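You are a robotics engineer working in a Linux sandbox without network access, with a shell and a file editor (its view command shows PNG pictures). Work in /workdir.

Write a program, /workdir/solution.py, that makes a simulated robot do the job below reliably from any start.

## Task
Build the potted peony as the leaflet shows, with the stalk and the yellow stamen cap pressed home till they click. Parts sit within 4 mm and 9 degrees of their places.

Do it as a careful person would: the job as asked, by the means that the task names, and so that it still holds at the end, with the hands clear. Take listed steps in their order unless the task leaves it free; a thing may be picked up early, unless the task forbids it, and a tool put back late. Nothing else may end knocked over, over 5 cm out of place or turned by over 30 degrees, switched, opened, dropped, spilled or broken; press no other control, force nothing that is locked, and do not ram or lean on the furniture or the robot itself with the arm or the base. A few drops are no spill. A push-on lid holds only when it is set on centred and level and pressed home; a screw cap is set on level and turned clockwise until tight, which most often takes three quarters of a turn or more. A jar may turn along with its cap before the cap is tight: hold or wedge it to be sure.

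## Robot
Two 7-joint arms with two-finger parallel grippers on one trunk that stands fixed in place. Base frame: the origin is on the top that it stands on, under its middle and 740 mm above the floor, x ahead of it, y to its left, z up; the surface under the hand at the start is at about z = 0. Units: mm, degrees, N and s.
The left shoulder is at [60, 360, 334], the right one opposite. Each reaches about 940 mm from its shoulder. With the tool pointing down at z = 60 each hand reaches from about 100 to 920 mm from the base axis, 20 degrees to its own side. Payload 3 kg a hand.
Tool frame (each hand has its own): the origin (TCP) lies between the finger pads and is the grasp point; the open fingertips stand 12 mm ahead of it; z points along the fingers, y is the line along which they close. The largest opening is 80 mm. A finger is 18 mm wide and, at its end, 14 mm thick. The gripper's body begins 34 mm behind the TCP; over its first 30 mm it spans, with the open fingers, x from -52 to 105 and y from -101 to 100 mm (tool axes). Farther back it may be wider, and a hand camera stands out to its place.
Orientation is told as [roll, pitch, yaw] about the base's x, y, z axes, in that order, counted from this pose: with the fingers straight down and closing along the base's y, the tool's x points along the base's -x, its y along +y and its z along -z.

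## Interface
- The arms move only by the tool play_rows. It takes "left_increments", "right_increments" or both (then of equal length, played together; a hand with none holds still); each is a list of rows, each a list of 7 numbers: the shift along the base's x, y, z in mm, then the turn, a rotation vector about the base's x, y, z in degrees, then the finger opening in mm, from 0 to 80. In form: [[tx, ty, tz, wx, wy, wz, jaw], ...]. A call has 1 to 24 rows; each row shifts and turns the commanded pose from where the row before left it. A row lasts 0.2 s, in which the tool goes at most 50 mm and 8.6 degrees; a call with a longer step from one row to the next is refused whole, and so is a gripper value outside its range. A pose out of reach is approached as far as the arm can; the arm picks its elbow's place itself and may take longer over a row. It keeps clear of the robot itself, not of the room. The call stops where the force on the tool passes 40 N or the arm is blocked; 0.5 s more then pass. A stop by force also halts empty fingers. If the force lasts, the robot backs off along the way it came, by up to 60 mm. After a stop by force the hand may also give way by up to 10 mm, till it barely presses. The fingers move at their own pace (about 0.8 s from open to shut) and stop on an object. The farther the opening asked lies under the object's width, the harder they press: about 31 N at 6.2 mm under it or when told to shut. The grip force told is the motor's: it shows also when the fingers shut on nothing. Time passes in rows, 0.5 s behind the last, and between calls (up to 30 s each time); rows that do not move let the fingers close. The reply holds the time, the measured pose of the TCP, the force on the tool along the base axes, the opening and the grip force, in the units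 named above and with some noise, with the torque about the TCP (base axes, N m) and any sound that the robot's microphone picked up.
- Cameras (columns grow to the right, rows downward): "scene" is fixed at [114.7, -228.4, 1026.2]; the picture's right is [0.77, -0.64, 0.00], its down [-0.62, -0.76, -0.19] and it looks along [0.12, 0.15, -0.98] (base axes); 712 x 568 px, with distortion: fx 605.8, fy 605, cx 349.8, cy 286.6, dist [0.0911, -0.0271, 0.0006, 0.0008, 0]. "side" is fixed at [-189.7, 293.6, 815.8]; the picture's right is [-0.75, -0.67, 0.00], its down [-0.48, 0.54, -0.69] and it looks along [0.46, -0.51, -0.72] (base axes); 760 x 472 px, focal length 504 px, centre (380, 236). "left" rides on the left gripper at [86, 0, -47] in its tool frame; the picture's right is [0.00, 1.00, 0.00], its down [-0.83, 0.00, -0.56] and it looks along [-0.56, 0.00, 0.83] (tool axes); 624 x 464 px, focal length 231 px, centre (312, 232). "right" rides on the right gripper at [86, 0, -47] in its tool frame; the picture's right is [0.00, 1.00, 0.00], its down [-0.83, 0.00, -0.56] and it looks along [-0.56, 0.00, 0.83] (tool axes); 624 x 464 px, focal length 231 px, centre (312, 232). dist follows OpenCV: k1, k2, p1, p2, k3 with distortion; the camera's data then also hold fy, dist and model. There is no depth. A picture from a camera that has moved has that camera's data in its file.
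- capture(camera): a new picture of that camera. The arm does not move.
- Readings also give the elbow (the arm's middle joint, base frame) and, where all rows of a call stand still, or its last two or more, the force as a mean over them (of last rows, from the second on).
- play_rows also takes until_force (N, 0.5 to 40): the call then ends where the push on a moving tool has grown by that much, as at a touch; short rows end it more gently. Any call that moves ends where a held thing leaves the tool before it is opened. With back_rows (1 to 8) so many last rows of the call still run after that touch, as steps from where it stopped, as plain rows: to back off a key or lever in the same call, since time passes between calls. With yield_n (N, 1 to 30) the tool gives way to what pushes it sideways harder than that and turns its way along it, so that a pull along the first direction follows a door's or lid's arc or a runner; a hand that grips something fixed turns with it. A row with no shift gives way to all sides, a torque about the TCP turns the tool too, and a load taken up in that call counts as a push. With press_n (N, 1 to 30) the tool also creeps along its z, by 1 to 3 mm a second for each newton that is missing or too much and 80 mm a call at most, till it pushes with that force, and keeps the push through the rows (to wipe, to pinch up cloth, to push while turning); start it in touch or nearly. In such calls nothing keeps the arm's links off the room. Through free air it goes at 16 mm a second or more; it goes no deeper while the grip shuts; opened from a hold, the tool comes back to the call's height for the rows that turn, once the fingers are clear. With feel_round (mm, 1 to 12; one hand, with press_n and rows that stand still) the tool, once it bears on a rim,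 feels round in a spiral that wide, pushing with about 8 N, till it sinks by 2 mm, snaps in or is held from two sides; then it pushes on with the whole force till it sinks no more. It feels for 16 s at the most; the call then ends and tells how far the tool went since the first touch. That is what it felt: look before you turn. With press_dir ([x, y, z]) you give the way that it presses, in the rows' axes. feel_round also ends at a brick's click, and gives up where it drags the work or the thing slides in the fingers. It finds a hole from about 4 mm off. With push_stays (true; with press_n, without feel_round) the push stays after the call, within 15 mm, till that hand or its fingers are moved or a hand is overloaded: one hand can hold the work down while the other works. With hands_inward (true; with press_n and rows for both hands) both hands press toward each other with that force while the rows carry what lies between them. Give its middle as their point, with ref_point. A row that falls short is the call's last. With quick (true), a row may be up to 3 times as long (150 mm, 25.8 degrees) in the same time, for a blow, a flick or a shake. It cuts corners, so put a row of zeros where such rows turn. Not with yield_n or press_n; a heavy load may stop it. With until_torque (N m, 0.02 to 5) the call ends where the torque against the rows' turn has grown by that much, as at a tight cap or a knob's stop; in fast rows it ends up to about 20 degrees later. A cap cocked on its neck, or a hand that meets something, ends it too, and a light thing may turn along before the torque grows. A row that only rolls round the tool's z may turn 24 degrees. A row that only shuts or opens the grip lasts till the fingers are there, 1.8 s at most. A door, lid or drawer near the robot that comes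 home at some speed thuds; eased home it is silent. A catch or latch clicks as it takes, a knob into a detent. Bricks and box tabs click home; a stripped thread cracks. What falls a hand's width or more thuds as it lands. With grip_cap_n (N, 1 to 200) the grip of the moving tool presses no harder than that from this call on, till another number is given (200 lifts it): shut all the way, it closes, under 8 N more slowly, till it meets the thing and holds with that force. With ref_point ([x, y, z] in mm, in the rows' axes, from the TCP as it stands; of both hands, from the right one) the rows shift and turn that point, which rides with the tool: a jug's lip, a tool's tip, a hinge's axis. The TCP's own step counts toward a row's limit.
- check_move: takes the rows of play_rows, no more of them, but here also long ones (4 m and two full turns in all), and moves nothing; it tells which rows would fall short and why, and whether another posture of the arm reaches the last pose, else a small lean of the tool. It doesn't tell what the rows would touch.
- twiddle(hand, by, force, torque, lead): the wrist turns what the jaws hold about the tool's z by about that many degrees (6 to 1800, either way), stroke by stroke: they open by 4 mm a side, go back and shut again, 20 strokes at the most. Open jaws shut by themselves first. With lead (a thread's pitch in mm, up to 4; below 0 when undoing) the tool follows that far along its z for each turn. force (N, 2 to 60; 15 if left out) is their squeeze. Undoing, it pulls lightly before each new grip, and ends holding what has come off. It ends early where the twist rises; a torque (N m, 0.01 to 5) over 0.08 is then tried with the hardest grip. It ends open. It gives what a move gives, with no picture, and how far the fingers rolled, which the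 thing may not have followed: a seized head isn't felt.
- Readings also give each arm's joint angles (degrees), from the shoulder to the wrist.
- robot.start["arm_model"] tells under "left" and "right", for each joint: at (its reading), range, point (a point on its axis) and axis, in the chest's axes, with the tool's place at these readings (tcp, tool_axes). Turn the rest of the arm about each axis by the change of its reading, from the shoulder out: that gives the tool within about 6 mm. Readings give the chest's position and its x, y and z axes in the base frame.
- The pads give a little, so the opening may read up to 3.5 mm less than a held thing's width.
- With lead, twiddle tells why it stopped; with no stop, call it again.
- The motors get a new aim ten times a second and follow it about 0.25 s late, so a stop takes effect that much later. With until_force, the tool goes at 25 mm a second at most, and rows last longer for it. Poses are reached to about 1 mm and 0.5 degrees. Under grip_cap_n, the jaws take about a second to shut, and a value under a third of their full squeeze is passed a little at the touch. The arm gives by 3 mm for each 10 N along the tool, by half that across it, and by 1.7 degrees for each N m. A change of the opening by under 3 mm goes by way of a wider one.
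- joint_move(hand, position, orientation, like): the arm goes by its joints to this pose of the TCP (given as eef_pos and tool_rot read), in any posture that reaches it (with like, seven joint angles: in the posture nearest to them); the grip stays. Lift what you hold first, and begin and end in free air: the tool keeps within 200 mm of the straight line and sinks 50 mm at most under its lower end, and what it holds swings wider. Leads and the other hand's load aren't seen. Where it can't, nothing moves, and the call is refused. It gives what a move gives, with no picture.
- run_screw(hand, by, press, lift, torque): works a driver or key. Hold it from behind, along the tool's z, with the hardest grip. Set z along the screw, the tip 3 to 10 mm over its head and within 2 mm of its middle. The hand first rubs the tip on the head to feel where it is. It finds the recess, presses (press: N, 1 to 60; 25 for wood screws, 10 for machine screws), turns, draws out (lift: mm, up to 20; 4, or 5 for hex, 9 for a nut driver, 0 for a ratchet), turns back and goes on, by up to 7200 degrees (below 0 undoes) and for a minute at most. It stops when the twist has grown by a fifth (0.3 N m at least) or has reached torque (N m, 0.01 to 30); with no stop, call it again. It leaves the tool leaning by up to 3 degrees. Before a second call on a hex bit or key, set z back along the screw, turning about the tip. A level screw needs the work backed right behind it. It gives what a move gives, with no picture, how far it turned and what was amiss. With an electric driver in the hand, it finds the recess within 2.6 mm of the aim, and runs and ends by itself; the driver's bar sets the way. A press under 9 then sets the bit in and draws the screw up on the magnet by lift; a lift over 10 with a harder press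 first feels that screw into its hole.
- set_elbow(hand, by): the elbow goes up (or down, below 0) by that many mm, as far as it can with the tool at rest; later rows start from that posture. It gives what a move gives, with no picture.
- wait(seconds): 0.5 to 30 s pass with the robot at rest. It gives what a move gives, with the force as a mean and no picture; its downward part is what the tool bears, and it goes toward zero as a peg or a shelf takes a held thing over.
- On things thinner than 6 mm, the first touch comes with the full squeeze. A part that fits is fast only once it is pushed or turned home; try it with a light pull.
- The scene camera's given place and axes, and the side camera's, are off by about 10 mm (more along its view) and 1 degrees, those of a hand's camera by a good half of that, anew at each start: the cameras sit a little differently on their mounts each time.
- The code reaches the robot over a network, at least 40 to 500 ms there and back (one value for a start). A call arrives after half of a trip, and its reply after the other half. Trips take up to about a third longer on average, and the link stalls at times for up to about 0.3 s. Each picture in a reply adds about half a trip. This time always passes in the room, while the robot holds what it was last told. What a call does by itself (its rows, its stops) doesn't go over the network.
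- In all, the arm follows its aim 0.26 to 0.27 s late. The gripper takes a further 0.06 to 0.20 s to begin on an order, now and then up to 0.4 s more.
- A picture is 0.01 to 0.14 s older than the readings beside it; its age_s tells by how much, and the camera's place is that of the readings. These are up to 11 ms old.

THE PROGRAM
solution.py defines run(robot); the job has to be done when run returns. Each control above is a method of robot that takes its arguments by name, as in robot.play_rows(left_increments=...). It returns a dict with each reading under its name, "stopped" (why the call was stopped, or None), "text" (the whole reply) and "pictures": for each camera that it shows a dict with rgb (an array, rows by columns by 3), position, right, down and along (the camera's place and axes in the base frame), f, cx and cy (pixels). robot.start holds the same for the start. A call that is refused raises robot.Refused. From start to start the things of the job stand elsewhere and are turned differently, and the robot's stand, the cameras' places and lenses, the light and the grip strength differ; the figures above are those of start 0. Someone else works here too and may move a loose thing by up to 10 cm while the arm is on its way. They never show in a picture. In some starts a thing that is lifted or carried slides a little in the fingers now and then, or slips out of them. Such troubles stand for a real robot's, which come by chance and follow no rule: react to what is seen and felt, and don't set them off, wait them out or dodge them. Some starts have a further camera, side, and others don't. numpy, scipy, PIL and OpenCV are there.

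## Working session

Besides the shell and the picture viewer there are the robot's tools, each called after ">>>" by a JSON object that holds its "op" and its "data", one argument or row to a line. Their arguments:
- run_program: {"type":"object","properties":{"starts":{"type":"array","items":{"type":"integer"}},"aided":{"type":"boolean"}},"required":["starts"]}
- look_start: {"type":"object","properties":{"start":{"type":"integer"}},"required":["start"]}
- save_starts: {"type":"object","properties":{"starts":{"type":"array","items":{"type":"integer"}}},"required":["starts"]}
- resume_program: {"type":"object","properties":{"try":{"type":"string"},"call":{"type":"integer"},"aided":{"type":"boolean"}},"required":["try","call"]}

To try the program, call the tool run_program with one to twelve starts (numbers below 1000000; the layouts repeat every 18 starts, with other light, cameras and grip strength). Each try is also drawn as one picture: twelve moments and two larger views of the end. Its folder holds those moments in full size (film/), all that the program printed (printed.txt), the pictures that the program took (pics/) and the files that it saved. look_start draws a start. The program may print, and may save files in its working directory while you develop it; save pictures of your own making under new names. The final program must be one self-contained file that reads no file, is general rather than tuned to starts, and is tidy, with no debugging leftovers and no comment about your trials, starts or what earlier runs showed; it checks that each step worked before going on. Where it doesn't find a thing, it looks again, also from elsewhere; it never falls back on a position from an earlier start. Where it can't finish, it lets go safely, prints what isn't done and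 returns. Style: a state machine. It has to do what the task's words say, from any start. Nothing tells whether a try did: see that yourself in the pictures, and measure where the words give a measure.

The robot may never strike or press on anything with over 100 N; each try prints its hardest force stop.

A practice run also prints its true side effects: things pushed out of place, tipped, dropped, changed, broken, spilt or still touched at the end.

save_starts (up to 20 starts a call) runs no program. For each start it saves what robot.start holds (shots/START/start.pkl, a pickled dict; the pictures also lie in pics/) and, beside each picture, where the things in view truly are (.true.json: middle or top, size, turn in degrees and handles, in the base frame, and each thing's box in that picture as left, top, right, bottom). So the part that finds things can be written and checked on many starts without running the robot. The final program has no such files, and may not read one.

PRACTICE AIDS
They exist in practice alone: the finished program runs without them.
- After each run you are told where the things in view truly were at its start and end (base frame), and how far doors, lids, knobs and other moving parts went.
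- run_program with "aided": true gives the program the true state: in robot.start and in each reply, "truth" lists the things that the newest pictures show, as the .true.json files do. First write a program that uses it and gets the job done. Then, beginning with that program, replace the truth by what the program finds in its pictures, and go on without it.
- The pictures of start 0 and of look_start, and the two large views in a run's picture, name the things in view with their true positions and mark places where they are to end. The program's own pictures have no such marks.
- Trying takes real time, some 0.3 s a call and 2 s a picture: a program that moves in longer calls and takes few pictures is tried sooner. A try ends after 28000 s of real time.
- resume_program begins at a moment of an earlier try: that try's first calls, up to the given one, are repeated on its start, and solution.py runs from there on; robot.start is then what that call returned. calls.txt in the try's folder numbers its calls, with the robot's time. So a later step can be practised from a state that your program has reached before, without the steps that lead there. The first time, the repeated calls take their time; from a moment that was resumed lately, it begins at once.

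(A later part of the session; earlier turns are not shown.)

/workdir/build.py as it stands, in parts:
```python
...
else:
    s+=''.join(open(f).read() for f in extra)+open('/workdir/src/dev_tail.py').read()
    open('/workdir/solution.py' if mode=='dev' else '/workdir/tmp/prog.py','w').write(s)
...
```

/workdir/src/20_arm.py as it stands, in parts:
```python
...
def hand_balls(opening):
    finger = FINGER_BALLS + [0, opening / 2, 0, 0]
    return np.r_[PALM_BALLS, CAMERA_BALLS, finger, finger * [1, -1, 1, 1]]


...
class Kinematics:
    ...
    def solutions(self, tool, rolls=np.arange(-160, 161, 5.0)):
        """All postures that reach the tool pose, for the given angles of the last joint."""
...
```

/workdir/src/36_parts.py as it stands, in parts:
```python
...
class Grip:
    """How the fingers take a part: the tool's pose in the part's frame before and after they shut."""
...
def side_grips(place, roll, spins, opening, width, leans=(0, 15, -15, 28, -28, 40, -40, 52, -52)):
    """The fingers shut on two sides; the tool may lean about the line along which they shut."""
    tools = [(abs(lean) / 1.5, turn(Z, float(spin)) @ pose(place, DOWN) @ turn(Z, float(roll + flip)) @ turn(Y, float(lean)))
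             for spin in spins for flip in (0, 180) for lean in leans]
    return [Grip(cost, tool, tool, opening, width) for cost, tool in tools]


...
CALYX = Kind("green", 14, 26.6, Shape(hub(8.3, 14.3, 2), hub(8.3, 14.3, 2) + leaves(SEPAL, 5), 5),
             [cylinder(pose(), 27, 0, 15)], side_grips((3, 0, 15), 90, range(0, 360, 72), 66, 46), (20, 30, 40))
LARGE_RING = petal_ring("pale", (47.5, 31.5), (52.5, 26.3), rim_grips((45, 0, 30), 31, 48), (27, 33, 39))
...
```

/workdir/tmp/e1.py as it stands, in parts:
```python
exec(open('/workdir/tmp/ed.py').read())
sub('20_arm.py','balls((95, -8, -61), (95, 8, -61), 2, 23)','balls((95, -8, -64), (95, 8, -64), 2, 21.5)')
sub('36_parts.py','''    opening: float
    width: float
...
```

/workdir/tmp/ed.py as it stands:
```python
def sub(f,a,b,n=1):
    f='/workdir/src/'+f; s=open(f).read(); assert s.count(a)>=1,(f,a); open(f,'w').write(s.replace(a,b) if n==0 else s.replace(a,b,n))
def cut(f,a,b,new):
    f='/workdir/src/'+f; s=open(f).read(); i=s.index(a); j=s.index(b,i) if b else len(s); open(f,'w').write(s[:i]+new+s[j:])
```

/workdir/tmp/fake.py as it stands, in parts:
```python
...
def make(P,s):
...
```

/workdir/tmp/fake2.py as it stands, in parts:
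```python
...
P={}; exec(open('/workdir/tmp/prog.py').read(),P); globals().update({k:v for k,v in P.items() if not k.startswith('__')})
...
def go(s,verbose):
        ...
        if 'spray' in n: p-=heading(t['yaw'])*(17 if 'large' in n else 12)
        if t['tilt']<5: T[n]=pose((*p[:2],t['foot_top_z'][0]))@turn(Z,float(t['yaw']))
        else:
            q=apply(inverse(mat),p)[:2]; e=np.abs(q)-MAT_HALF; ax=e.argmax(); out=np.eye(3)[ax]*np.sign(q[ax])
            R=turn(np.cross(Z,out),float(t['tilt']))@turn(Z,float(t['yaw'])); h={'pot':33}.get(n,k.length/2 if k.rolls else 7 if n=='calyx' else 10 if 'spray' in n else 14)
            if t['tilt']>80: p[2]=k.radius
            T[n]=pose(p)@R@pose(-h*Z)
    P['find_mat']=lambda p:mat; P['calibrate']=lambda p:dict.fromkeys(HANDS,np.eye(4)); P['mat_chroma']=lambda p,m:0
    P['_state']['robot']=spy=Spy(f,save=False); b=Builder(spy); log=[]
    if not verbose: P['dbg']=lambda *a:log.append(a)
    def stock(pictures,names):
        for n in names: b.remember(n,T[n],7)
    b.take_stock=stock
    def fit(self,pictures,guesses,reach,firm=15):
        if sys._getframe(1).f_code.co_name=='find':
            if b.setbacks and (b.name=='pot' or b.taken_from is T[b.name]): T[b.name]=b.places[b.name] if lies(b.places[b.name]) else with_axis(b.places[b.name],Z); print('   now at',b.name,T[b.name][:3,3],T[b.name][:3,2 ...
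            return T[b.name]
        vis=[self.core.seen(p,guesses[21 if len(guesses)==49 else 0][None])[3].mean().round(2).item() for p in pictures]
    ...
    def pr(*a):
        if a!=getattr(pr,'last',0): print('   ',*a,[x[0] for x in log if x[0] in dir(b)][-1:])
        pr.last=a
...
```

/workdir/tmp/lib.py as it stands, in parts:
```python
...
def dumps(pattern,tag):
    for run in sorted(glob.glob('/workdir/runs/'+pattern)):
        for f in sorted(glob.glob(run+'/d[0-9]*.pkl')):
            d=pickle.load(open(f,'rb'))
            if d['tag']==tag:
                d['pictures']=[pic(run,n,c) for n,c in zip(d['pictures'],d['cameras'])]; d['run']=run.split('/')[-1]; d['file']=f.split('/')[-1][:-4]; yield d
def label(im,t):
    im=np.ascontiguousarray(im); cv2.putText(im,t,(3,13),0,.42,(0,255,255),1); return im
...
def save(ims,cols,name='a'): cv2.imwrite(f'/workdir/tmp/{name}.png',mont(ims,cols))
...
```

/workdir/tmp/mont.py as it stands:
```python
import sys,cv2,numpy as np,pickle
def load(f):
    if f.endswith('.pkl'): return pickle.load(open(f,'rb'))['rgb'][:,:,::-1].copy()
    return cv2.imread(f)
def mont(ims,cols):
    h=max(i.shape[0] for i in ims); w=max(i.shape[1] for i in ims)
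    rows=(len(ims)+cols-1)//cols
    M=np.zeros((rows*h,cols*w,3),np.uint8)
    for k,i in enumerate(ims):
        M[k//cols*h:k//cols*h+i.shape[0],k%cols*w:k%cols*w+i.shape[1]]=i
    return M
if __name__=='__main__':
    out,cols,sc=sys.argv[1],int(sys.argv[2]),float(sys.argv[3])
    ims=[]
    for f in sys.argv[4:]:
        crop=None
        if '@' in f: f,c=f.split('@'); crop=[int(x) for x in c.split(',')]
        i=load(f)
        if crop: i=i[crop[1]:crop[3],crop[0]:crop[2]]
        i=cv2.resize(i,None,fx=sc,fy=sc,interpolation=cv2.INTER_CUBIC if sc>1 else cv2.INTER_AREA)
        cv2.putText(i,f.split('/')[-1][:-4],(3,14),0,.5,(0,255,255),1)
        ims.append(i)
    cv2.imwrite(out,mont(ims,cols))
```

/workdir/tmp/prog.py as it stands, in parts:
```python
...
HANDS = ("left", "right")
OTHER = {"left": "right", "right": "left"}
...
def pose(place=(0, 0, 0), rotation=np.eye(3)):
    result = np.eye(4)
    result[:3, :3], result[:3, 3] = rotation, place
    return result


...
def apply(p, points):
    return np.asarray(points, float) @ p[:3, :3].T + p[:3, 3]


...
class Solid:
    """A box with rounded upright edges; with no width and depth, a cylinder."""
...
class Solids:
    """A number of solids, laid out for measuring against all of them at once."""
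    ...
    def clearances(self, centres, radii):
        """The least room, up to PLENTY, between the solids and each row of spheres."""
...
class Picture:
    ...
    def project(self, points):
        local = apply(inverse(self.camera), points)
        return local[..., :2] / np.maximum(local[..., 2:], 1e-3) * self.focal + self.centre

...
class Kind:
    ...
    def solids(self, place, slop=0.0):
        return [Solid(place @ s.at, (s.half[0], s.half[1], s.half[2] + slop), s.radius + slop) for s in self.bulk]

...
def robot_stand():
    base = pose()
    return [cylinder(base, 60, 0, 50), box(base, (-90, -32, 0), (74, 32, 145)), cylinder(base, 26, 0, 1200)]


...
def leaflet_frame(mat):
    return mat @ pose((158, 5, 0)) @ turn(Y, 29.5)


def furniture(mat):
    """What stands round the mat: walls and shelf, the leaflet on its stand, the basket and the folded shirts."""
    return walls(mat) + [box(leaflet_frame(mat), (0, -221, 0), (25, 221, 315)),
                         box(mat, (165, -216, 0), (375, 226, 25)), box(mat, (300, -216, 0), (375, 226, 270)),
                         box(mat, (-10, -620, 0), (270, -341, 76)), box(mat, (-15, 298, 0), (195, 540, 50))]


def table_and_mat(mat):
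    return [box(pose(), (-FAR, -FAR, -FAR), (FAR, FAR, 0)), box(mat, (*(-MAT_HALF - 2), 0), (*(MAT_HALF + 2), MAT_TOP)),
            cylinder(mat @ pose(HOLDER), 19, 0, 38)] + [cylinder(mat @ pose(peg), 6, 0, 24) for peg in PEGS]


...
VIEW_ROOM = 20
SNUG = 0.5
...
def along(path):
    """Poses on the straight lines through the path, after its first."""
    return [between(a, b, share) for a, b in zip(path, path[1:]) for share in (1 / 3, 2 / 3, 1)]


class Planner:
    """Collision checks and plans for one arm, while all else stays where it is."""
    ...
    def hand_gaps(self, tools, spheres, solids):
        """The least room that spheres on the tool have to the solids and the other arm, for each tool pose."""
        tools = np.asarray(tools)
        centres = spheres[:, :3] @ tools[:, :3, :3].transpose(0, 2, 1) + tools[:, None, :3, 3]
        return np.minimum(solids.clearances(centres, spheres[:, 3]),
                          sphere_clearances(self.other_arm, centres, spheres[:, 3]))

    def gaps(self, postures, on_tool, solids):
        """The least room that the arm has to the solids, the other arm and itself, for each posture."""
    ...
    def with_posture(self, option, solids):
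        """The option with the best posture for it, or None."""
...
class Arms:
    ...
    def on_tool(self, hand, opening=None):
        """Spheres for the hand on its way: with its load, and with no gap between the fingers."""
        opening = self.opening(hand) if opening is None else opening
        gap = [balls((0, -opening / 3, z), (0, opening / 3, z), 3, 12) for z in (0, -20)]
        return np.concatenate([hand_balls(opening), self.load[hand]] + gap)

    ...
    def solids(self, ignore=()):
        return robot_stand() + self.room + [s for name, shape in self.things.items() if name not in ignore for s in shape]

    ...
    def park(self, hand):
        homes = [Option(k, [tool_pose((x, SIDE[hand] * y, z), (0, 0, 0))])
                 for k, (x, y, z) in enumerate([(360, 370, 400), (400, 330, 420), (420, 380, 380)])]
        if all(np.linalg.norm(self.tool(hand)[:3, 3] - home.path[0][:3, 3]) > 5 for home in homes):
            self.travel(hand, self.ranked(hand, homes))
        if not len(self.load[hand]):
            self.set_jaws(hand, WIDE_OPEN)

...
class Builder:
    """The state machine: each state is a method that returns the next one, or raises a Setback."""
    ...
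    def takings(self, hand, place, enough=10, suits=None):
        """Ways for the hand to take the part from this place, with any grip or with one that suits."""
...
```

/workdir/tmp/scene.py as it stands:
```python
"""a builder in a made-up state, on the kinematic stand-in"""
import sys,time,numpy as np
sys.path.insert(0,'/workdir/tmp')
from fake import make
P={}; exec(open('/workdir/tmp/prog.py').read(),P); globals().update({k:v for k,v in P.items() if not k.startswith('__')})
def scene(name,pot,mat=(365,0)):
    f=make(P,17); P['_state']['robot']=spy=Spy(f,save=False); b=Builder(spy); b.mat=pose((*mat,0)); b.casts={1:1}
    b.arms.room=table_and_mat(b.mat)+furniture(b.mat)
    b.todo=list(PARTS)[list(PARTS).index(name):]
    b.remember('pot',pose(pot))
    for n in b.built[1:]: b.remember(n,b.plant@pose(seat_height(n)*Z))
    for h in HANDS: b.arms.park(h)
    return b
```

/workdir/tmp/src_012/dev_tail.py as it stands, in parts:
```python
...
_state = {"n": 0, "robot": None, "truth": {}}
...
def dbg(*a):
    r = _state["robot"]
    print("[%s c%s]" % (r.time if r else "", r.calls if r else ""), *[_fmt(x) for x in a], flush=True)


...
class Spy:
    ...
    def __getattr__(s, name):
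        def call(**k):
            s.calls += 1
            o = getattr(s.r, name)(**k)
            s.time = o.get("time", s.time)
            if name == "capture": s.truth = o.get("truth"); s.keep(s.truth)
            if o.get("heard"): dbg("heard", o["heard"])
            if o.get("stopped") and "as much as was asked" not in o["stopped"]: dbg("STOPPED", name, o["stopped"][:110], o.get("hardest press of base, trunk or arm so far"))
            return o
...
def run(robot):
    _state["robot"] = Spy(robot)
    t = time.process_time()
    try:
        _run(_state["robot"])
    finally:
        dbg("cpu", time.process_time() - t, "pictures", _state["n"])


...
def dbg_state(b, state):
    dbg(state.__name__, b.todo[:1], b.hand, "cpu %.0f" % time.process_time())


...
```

```bash
cd /workdir && cat > tmp/e2.py <<'EOF'
exec(open('/workdir/tmp/ed.py').read())
sub('dev_tail.py','''    dbg(state.__name__, b.todo[:1], b.hand, "cpu %.0f" % time.process_time())
''','''    _state["s"] = _state.get("s", 0) + 1
    dbg(state.__name__, b.todo[:1], b.hand, "s%d cpu %.0f" % (_state["s"], time.process_time()))
    plain = lambda v: {"grip": vars(v)} if isinstance(v, Grip) else v
    d = dict(b={k: plain(v) for k, v in vars(b).items() if k != "arms" and not callable(v)}, state=state.__name__,
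             arms={k: v for k, v in vars(b.arms).items() if k in ("jaws", "mount_error", "load", "claimed", "whim")},
             things={n: [vars(s) for s in ss] for n, ss in b.arms.things.items()},
             reply={k: v for k, v in b.arms.reply.items() if k.startswith(("left_", "right_"))})
    if _state["robot"].save: pickle.dump(d, open("s%03d.pkl" % _state["s"], "wb"))
    elif _state.get("folder"): pickle.dump(d, open(_state["folder"] + "/s%03d.pkl" % _state["s"], "wb"))
''')
sub('dev_tail.py','''o["stopped"][:110], o.get("hardest press of base, trunk or arm so far"))''','''o["stopped"][:70], [(o[h + "_eef_pos"], o[h + "_opening"]) for h in HANDS if h + " hand" in o["stopped"]], o.get("hardest press of base, trunk or arm so far"))''')
sub('dev_tail.py','''"pictures", _state["n"])''','''"pictures", _state["n"], "MB", __import__("resource").getrusage(0).ru_maxrss // 1024)''')
sub('36_parts.py','side_grips((3, 0, 15), 90','side_grips((3, 0, 17.5), 90')
EOF
python3 tmp/e2.py
cat >> tmp/scene.py <<'EOF'
def load(path):
    import pickle
    d=pickle.load(open(path,'rb')); f=make(P,17); P['_state']['robot']=spy=Spy(f,save=False); b=Builder(spy)
    for k,v in d['b'].items(): setattr(b,k,Grip(**v['grip']) if isinstance(v,dict) and 'grip' in v else v)
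    for k,v in d['arms'].items(): setattr(b.arms,k,v)
    b.arms.things={n:[Solid(**s) for s in ss] for n,ss in d['things'].items()}
    b.arms.room=table_and_mat(b.mat)+furniture(b.mat)
    for h in HANDS: f.q[h]=np.array(d['reply'][h+'_joint angles']); f.op[h]=d['reply'][h+'_opening']
    b.arms.reply=f.reply(); print('state',d['state'],b.todo[:1],b.hand,'setbacks',b.setbacks)
    return b
EOF
python3 - <<'EOF'
s=open('/workdir/tmp/fake2.py').read()
s=s.replace("P['_state']['robot']=spy=Spy(f,save=False); b=Builder(spy); log=[]","P['_state']['robot']=spy=Spy(f,save=False); b=Builder(spy); log=[]\n    import os,shutil; fo=f'/workdir/tmp/fk{s}'; shutil.rmtree(fo,ignore_errors=True); os.makedirs(fo); P['_state'].update(folder=fo,s=0)")
s=s.replace("[x[0] for x in log if x[0] in dir(b)][-1:])","[x[0] for x in log if x[0] in dir(b)][-1:],'s%d'%P['_state']['s'])")
open('/workdir/tmp/fake2.py','w').write(s)
EOF
python3 build.py lib; export OMP_NUM_THREADS=1; (timeout 560 python3 -u tmp/fake2.py q 0 12 1 3 4 5 6 > tmp/f_a.txt 2>&1 & timeout 560 python3 -u tmp/fake2.py q 15 8 11 13 14 16 17 > tmp/f_b.txt 2>&1; wait); cut -c1-200 tmp/f_a.txt tmp/f_b.txt | head -90
```

```text
== start 0 pot [ 264. -161.]
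   low vis lower sleeve aim [0.49, 0.18]
fake: rows fell short [  85.   -1.  -17.  140.  148.   28. -158.]
    small petal ring: no free way for the arm ['carry'] s70
   now at stamen cap [368.   134.34  16.  ] [-0.5   0.87  0.  ]
   now at stamen cap [343.   143.    10.14] [-0. -0.  1.]
    The peony is built. ['finish'] s92
   calls 570 cpu 101 noroute 4 depths [29, 35, 35, 35, 35, 35, 35, 25, 18, 7] lean [0, 0, 28, 0, 24, 0, 31, 26, 15, 0, 43, 0]
== start 12 pot [265. -97.]
    small petal ring: neither hand can get at it ['pick'] s69
    small petal ring: no free way for the arm ['pick'] s81
    small petal ring: neither hand can get at it ['pick'] s84
   SKIP small petal ring [ 216. -233.    5.] from pot [ -49. -136.] tilt 36.0 mat [366. -91.]
    The peony is built. ['finish'] s95
   calls 516 cpu 63 noroute 1 depths [29, 35, 25, 35, 35, 35, 35, 25, 7] lean [0, 0, 0, 0, 0, 15, 31, 26, 0]
== start 1 pot [254.  36.]
fake: rows fell short [ 43.   4.   3. 162.   8.  40. -85.]
    small petal ring: neither hand can get at it ['pick'] s69
   SKIP small petal ring [96. 10.  0.] from pot [-158.  -26.] tilt 0.0 mat [315.  50.]
    The peony is built. ['finish'] s95
   calls 581 cpu 81 noroute 1 depths [29, 35, 35, 35, 35, 35, 35, 25, 7] lean [0, 0, 15, 15, 15, 10, 31, 26, 15]
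== start 3 pot [311. 105.]
fake: rows fell short [ 22.  -1.  40. 126.   1.  55.  98.]
    stalk: the right hand fell short ['thread'] s8
fake: rows fell short [ 22.  -1.  40. 126.   1.  55.  83.]
fake: rows fell short [ 22.  -1.  40. 126.   1.  55.  23.]
fake: rows fell short [ 22.  -1.  40. 126.   1.  55.  38.]
fake: rows fell short [  22.   -1.   40.  126.    1.   55. -157.]
fake: rows fell short [ 22.  -1.  40. 126.   1.  55.  23.]
fake: rows fell short [ 22.  -1.  40. 126.   1.  55.   8.]
fake: rows fell short [ 22.  -1.  40. 126.   1.  55.  53.]
fake: rows fell short [ 22.  -1.  40. 126.   1.  55.  53.]
fake: rows fell short [ 22.  -1.  40. 126.   1.  55. -97.]
fake: rows fell short [ 22.  -1.  40. 126.   1.  55. -97.]
    Not done: stalk, large leaf spray, lower sleeve, small leaf spray, upper sleeve, calyx, large petal ring, medium petal ring, small petal ring, stamen cap ['finish'] s50
   calls 286 cpu 38 noroute 0 depths [] lean [0]
== start 4 pot [314.  43.]
    small leaf spray: neither hand can get at it ['pick'] s29
   SKIP small leaf spray [ 66. 211.   0.] from pot [-248.  168.] tilt 0.0 mat [315.  50.]
fake: rows fell short [ 45.   4.   4. 159. -66.  35.  60.]
    The peony is built. ['finish'] s95
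   calls 597 cpu 95 noroute 5 depths [29, 35, 35, 35, 35, 35, 25, 18, 7] lean [0, 0, 28, 0, 0, 31, 26, 0, 15]
== start 5 pot [446.  -9.]
fake: rows fell short [ 82.  -1. -41. 134.  17.  38. -61.]
fake: rows fell short [ 92.  -2. -48. 124.  -1.  57. -36.]
    calyx: the left hand fell short ['thread'] s48
fake: rows fell short [ 92.  -2. -48. 124.  -1.  57. -36.]
    The peony is built. ['finish'] s92
   calls 559 cpu 55 noroute 0 depths [29, 35, 35, 35, 35, 35, 35, 25, 18, 7] lean [0, 0, 0, 0, 15, 0, 31, 26, 0, 15]
== start 6 pot [448.  93.]
    small petal ring: no free way for the arm ['aim'] s71
    stamen cap: neither hand can get at it ['pick'] s80
   SKIP stamen cap [ 601. -142.    0.] from pot [ 153. -235.] tilt 0.0 mat [365. 100.]
    The peony is built. ['finish'] s98
   calls 554 cpu 61 noroute 0 depths [29, 35, 35, 35, 35, 35, 35, 25, 18] lean [0, 0, 52, 0, 0, 15, 31, 26, 0]
== start 15 pot [297. -67.]
    stamen cap: neither hand can get at it ['pick'] s77
   SKIP stamen cap [211. -41.   8.] from pot [-86.  26.] tilt 90.0 mat [365.   0.]
    The peony is built. ['finish'] s95
   calls 545 cpu 63 noroute 0 depths [29, 35, 35, 35, 35, 35, 35, 25, 18] lean [0, 0, 0, 11, 0, 0, 31, 26, 15]
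== start 8 pot [377. -30.]
    The peony is built. ['finish'] s84
   calls 511 cpu 52 noroute 0 depths [29, 35, 35, 35, 35, 25, 35, 25, 18, 7] lean [0, 0, 15, 0, 0, 0, 31, 26, 0, 0]
== start 11 pot [329.  -6.]
    calyx: neither hand can get at it ['pick'] s45
   SKIP calyx [209. -73.  -2.] from pot [-120.  -67.] tilt 0.0 mat [365.   0.]
    small petal ring: no free way for the arm ['pick'] s80
    The peony is built. ['finish'] s98
   calls 561 cpu 79 noroute 3 depths [29, 35, 35, 35, 35, 35, 25, 18, 7] lean [0, 0, 15, 0, 0, 31, 26, 0, 0]
== start 13 pot [ 433. -122.]
    small petal ring: no free way for the arm ['check'] s74
    The peony is built. ['finish'] s94
   calls 537 cpu 78 noroute 6 depths [29, 35, 35, 35, 35, 35, 35, 25, 18, 7] lean [0, 0, 28, 0, 15, 0, 31, 26, 15, 0]
== start 14 pot [294.  33.]
    stamen cap: neither hand can get at it ['pick'] s77
   SKIP stamen cap [295. -64.   8.] from pot [  1. -97.] tilt 0.0 mat [365. -50.]
    The peony is built. ['finish'] s95
   calls 542 cpu 54 noroute 1 depths [29, 35, 35, 35, 35, 35, 35, 25, 18] lean [0, 0, 0, 0, 15, 0, 31, 26, 0]
== start 16 pot [377.  -3.]
    calyx: neither hand can get at it ['pick'] s45
   SKIP calyx [87. 48.  0.] from pot [-290.   51.] tilt 0.0 mat [315.   0.]
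fake: rows fell short [ -9. -26.  44. 155.  88.  53. -28.]
fake: rows fell short [ -9. -26.  44. 155.  88.  53. -28.]
    The peony is built. ['finish'] s95
   calls 566 cpu 72 noroute 2 depths [29, 35, 35, 35, 35, 35, 25, 18, 7] lean [0, 0, 15, 0, 15, 31, 26, 0, 0]
== start 17 pot [345.   0.]
    small petal ring: no free way for the arm ['pick'] s69
    The peony is built. ['finish'] s89
   calls 521 cpu 84 noroute 6 depths [29, 35, 35, 35, 35, 35, 35, 25, 18, 7] lean [0, 0, 40, 28, 0, 15, 31, 26, 0, 0]
```

```bash
cd /workdir && ls shots/1/pics runs | tr '\n' ' ' && cat > tmp/t30.py <<'EOF'
exec(open('/workdir/tmp/lib.py').read())
import json
ims=[]
for s,X in [(1,(96,10,15)),(4,(66,211,15)),(6,(601,-142,15)),(16,(87,48,10)),(12,(216,-233,15)),(11,(209,-73,10))]:
    st=pickle.load(open(f'/workdir/shots/{s}/start.pkl','rb'))
    for cam in ('scene','side'):
        if cam not in st['pictures']: ims.append(np.zeros((300,300,3),np.uint8)); continue
        p=st['pictures'][cam]; R=np.array([p['right'],p['down'],p['along']]); l=R@(np.array(X)-p['position']); uv=l[:2]/l[2]*p['f']+[p['cx'],p['cy']]; r=130*p['f']/l[2]
        M=np.array([[2*r/300,0,uv[0]-r],[0,2*r/300,uv[1]-r]])
        ims.append(label(cv2.warpAffine(p['rgb'][:,:,::-1],M,(300,300),flags=cv2.INTER_CUBIC|cv2.WARP_INVERSE_MAP),f'{s} {cam}'))
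save(ims,4)
EOF
python3 tmp/t30.py
```

```text
runs: 002_start0 003_start0 004_start17 005_start17 006_start17 007_start17 008_start17 009_start17 010_start17 011_start0 011_start1 011_start12 012_start1 012_start12 012_start17 012_start2 012_start4 012_start7 013_start1 014_start1 015_start17 016_start4 017_start17 017_start2 017_start7 017_start9  shots/1/pics: 000_left.json 000_left.png 000_left.true.json 000_right.json 000_right.png 000_right.true.json 000_scene.json 000_scene.png 000_scene.true.json 000_side.json 000_side.png 000_side.true.json 
```

View /workdir/tmp/a.png

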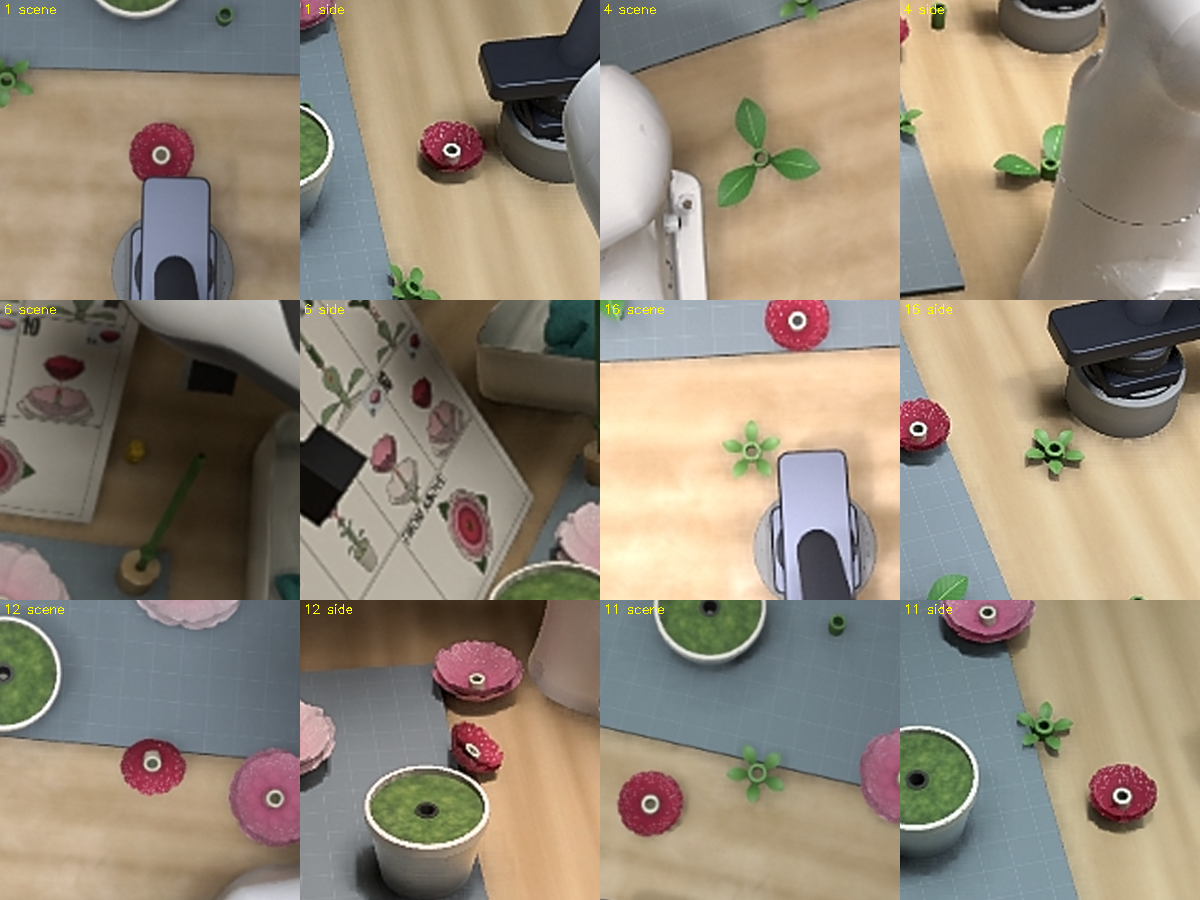

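```bash
cd /workdir && cat >> tmp/scene.py <<'EOF'
def why(b,hand,options,ignore=()):
    from collections import Counter
    pl=Planner(b.arms,hand); S=Solids(b.arms.solids(ignore)); out=Counter(); best={}
    named=[('stand',s) for s in robot_stand()]+[('room%d'%i,s) for i,s in enumerate(b.arms.room)]+[(n,s) for n,ss in b.arms.things.items() for s in ss]
    def culprit(tools,sp,ign):
        c=sp[:,:3]@np.array(tools)[:,:3,:3].transpose(0,2,1)+np.array(tools)[:,None,:3,3]
        return min((Solids([s]).clearances(c,sp[:,3]).min(),n) for n,s in named if n not in ign)
    for o in options:
        steps=along(o.path); loaded=b.arms.on_tool(hand,o.opening)
        g=pl.hand_gaps(steps,hand_balls(o.opening),S).min() if steps else 45
        if g<SNUG: k='slide:'+culprit(steps,hand_balls(o.opening),ignore)[1]
        elif (g:=pl.hand_gaps(o.path[:1],loaded,pl.solids)[0])<(5 if steps else VIEW_ROOM): k='start:'+culprit(o.path[:1],loaded,())[1]
        elif not len(ps:=pl.arm.solutions(o.path[0])): k='noIK'
        elif (g:=pl.gaps(ps,loaded,pl.solids).max())<4: k='armgap'
        elif pl.with_posture(o,S) is None: k='glide'
        else: k='OK'
        out[k]+=1; best[k]=max(best.get(k,-99),g)
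    print('  ',hand,{k:(v,round(best[k],1)) for k,v in out.items()})
def why_pick(b):
    r=b.arms.ranked
    for h in HANDS:
        b.arms.park(OTHER[h]); b.arms.ranked=lambda hand,options,ignore=(),enough=10: why(b,hand,options,ignore)
        b.takings(h,b.places[b.name]); b.arms.ranked=r
EOF
cat > tmp/t31.py <<'EOF'
exec(open('/workdir/tmp/scene.py').read())
for a in sys.argv[1:]:
    s,n=a.split(':'); b=load(f'/workdir/tmp/fk{s}/s{int(n):03d}.pkl' if '_' not in s else f'/workdir/runs/{s}/s{int(n):03d}.pkl'); print(s,b.places[b.name][:3,3],b.places[b.name][:3,2]); why_pick(b)
EOF
OMP_NUM_THREADS=1 python3 tmp/t31.py 12:69 1:69 4:29 6:80 15:77 11:45 14:77 16:45 | sed 's/np.float64//g'
```

```text
state pick ['small petal ring'] right setbacks 0
12 [ 216.23 -233.      4.67] [-0.59  0.    0.81]
   left {'slide:room0': (179, (0.2)), 'glide': (2, (16.2)), 'armgap': (7, (-3.7)), 'slide:large petal ring': (2, (-1.2)), 'slide:large leaf spray': (16, (-6.2)), 'slide:pot': (10, (-10.9))}
   right {'slide:room0': (170, (0.2)), 'noIK': (4, (29.1)), 'armgap': (14, (2.7)), 'slide:large petal ring': (2, (-1.2)), 'slide:large leaf spray': (16, (-6.2)), 'slide:pot': (10, (-10.9))}
state pick ['small petal ring'] left setbacks 0
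1 [96. 10.  0.] [0. 0. 1.]
   left {'slide:stand': (168, (-16.9)), 'slide:large leaf spray': (38, (-10.5)), 'slide:pot': (5, (-21.6)), 'slide:room0': (5, (-33.0))}
   right {'slide:stand': (168, (-16.9)), 'slide:large leaf spray': (38, (-10.5)), 'slide:pot': (5, (-21.6)), 'slide:room0': (5, (-33.0))}
state pick ['small leaf spray'] left setbacks 0
4 [ 65.82 211.5    0.  ] [0. 0. 1.]
   left {'armgap': (20, (3.4)), 'noIK': (15, (37.0)), 'start:stand': (1, (0.4)), 'slide:room0': (10, (-13.5)), 'slide:stand': (3, (-8.0)), 'glide': (3, (37.0)), 'slide:calyx': (1, (-1.6)), 'slide:room1': (1, (-21.5))}
   right {'slide:room0': (42, (-5.4)), 'armgap': (5, (-18.5)), 'start:stand': (1, (0.4)), 'slide:stand': (3, (-8.0)), 'slide:calyx': (1, (-12.1)), 'slide:room1': (2, (-19.1))}
state pick ['stamen cap'] right setbacks 0
6 [ 601. -142.    0.] [0. 0. 1.]
   left {'slide:room10': (14, (-26.9)), 'slide:room8': (54, (-18.5)), 'slide:room11': (4, (-21.2))}
   right {'slide:room10': (14, (-26.9)), 'slide:room8': (54, (-18.5)), 'slide:room11': (4, (-21.2))}
state pick ['stamen cap'] right setbacks 0
15 [211. -41.   8.] [-1.  0.  0.]
   left {'slide:room0': (6, (-23.2)), 'slide:stand': (14, (-6.1)), 'slide:large leaf spray': (20, (-4.5)), 'slide:pot': (2, (-23.0))}
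   right {'slide:room0': (6, (-23.2)), 'slide:stand': (14, (-6.1)), 'slide:large leaf spray': (20, (-4.5)), 'slide:pot': (2, (-23.0))}
state pick ['calyx'] right setbacks 0
11 [209. -73.  -2.] [0. 0. 1.]
   left {'slide:room1': (13, (-3.9)), 'slide:large leaf spray': (39, (-9.3)), 'slide:medium petal ring': (12, (-5.1)), 'slide:room0': (10, (-18.0)), 'slide:pot': (9, (-10.6)), 'slide:stand': (2, (-8.7)), 'slide:small petal ring': (5, (-11.3))}
   right {'slide:room1': (13, (-3.9)), 'slide:large leaf spray': (39, (-9.3)), 'slide:medium petal ring': (12, (-5.1)), 'slide:room0': (10, (-18.0)), 'slide:pot': (9, (-10.6)), 'slide:stand': (2, (-8.7)), 'slide:small petal ring': (5, (-11.3))}
state pick ['stamen cap'] right setbacks 0
14 [295. -64.   8.] [0. 0. 1.]
   left {'slide:large leaf spray': (53, (-2.1)), 'slide:small leaf spray': (14, (-6.9)), 'slide:pot': (4, (-13.7)), 'slide:lower sleeve': (1, (-26.7))}
   right {'slide:large leaf spray': (53, (-2.1)), 'slide:small leaf spray': (14, (-6.9)), 'slide:pot': (4, (-13.7)), 'slide:lower sleeve': (1, (-26.7))}
state pick ['calyx'] left setbacks 0
16 [87. 48.  0.] [0. 0. 1.]
   left {'slide:stand': (75, (-6.8)), 'slide:room0': (8, (-16.0)), 'slide:small petal ring': (6, (-1.7)), 'slide:room1': (1, (-24.0))}
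   right {'slide:stand': (75, (-6.8)), 'slide:room0': (8, (-16.0)), 'slide:small petal ring': (6, (-1.7)), 'slide:room1': (1, (-24.0))}
```

```bash
cd /workdir && ls tmp/*.png start0/pics | tr '\n' ' '; cat > tmp/t32.py <<'EOF'
exec(open('/workdir/tmp/lib.py').read())
import itertools
ims=[]; mat=pose((365,0,0)); L=leaflet_frame(mat)
acc=[]
for run in ['017_start17','017_start2','017_start7']:
    d=next(dumps(run,'survey'))
    for p in d['pictures']:
        s=3.0; v,u=np.mgrid[0:int(315*s),0:int(442*s)]
        G=apply(L,np.stack([np.full(u.shape,2.0),221-u/s,315-v/s],-1))
        uv=p.project(G).astype(np.float32); dist=np.linalg.norm(G-p.eye,axis=-1)
        acc.append((np.linalg.norm(apply(L,(0,-100,60))-p.eye),cv2.remap(p.rgb[:,:,::-1],uv[...,0],uv[...,1],cv2.INTER_CUBIC)))
acc.sort(key=lambda a:a[0]); print([round(a[0]) for a in acc[:6]])
cv2.imwrite('/workdir/tmp/a.png',acc[1][1])
EOF
python3 tmp/t32.py
```

```text
tmp/a.png tmp/b.png tmp/c.png tmp/ov0.png tmp/ov1.png tmp/ov2.png  start0/pics: 000_left.json 000_left.png 000_right.json 000_right.png 000_scene.json 000_scene.png 000_side.json 000_side.png [302, 303, 317, 329, 331, 335]
```

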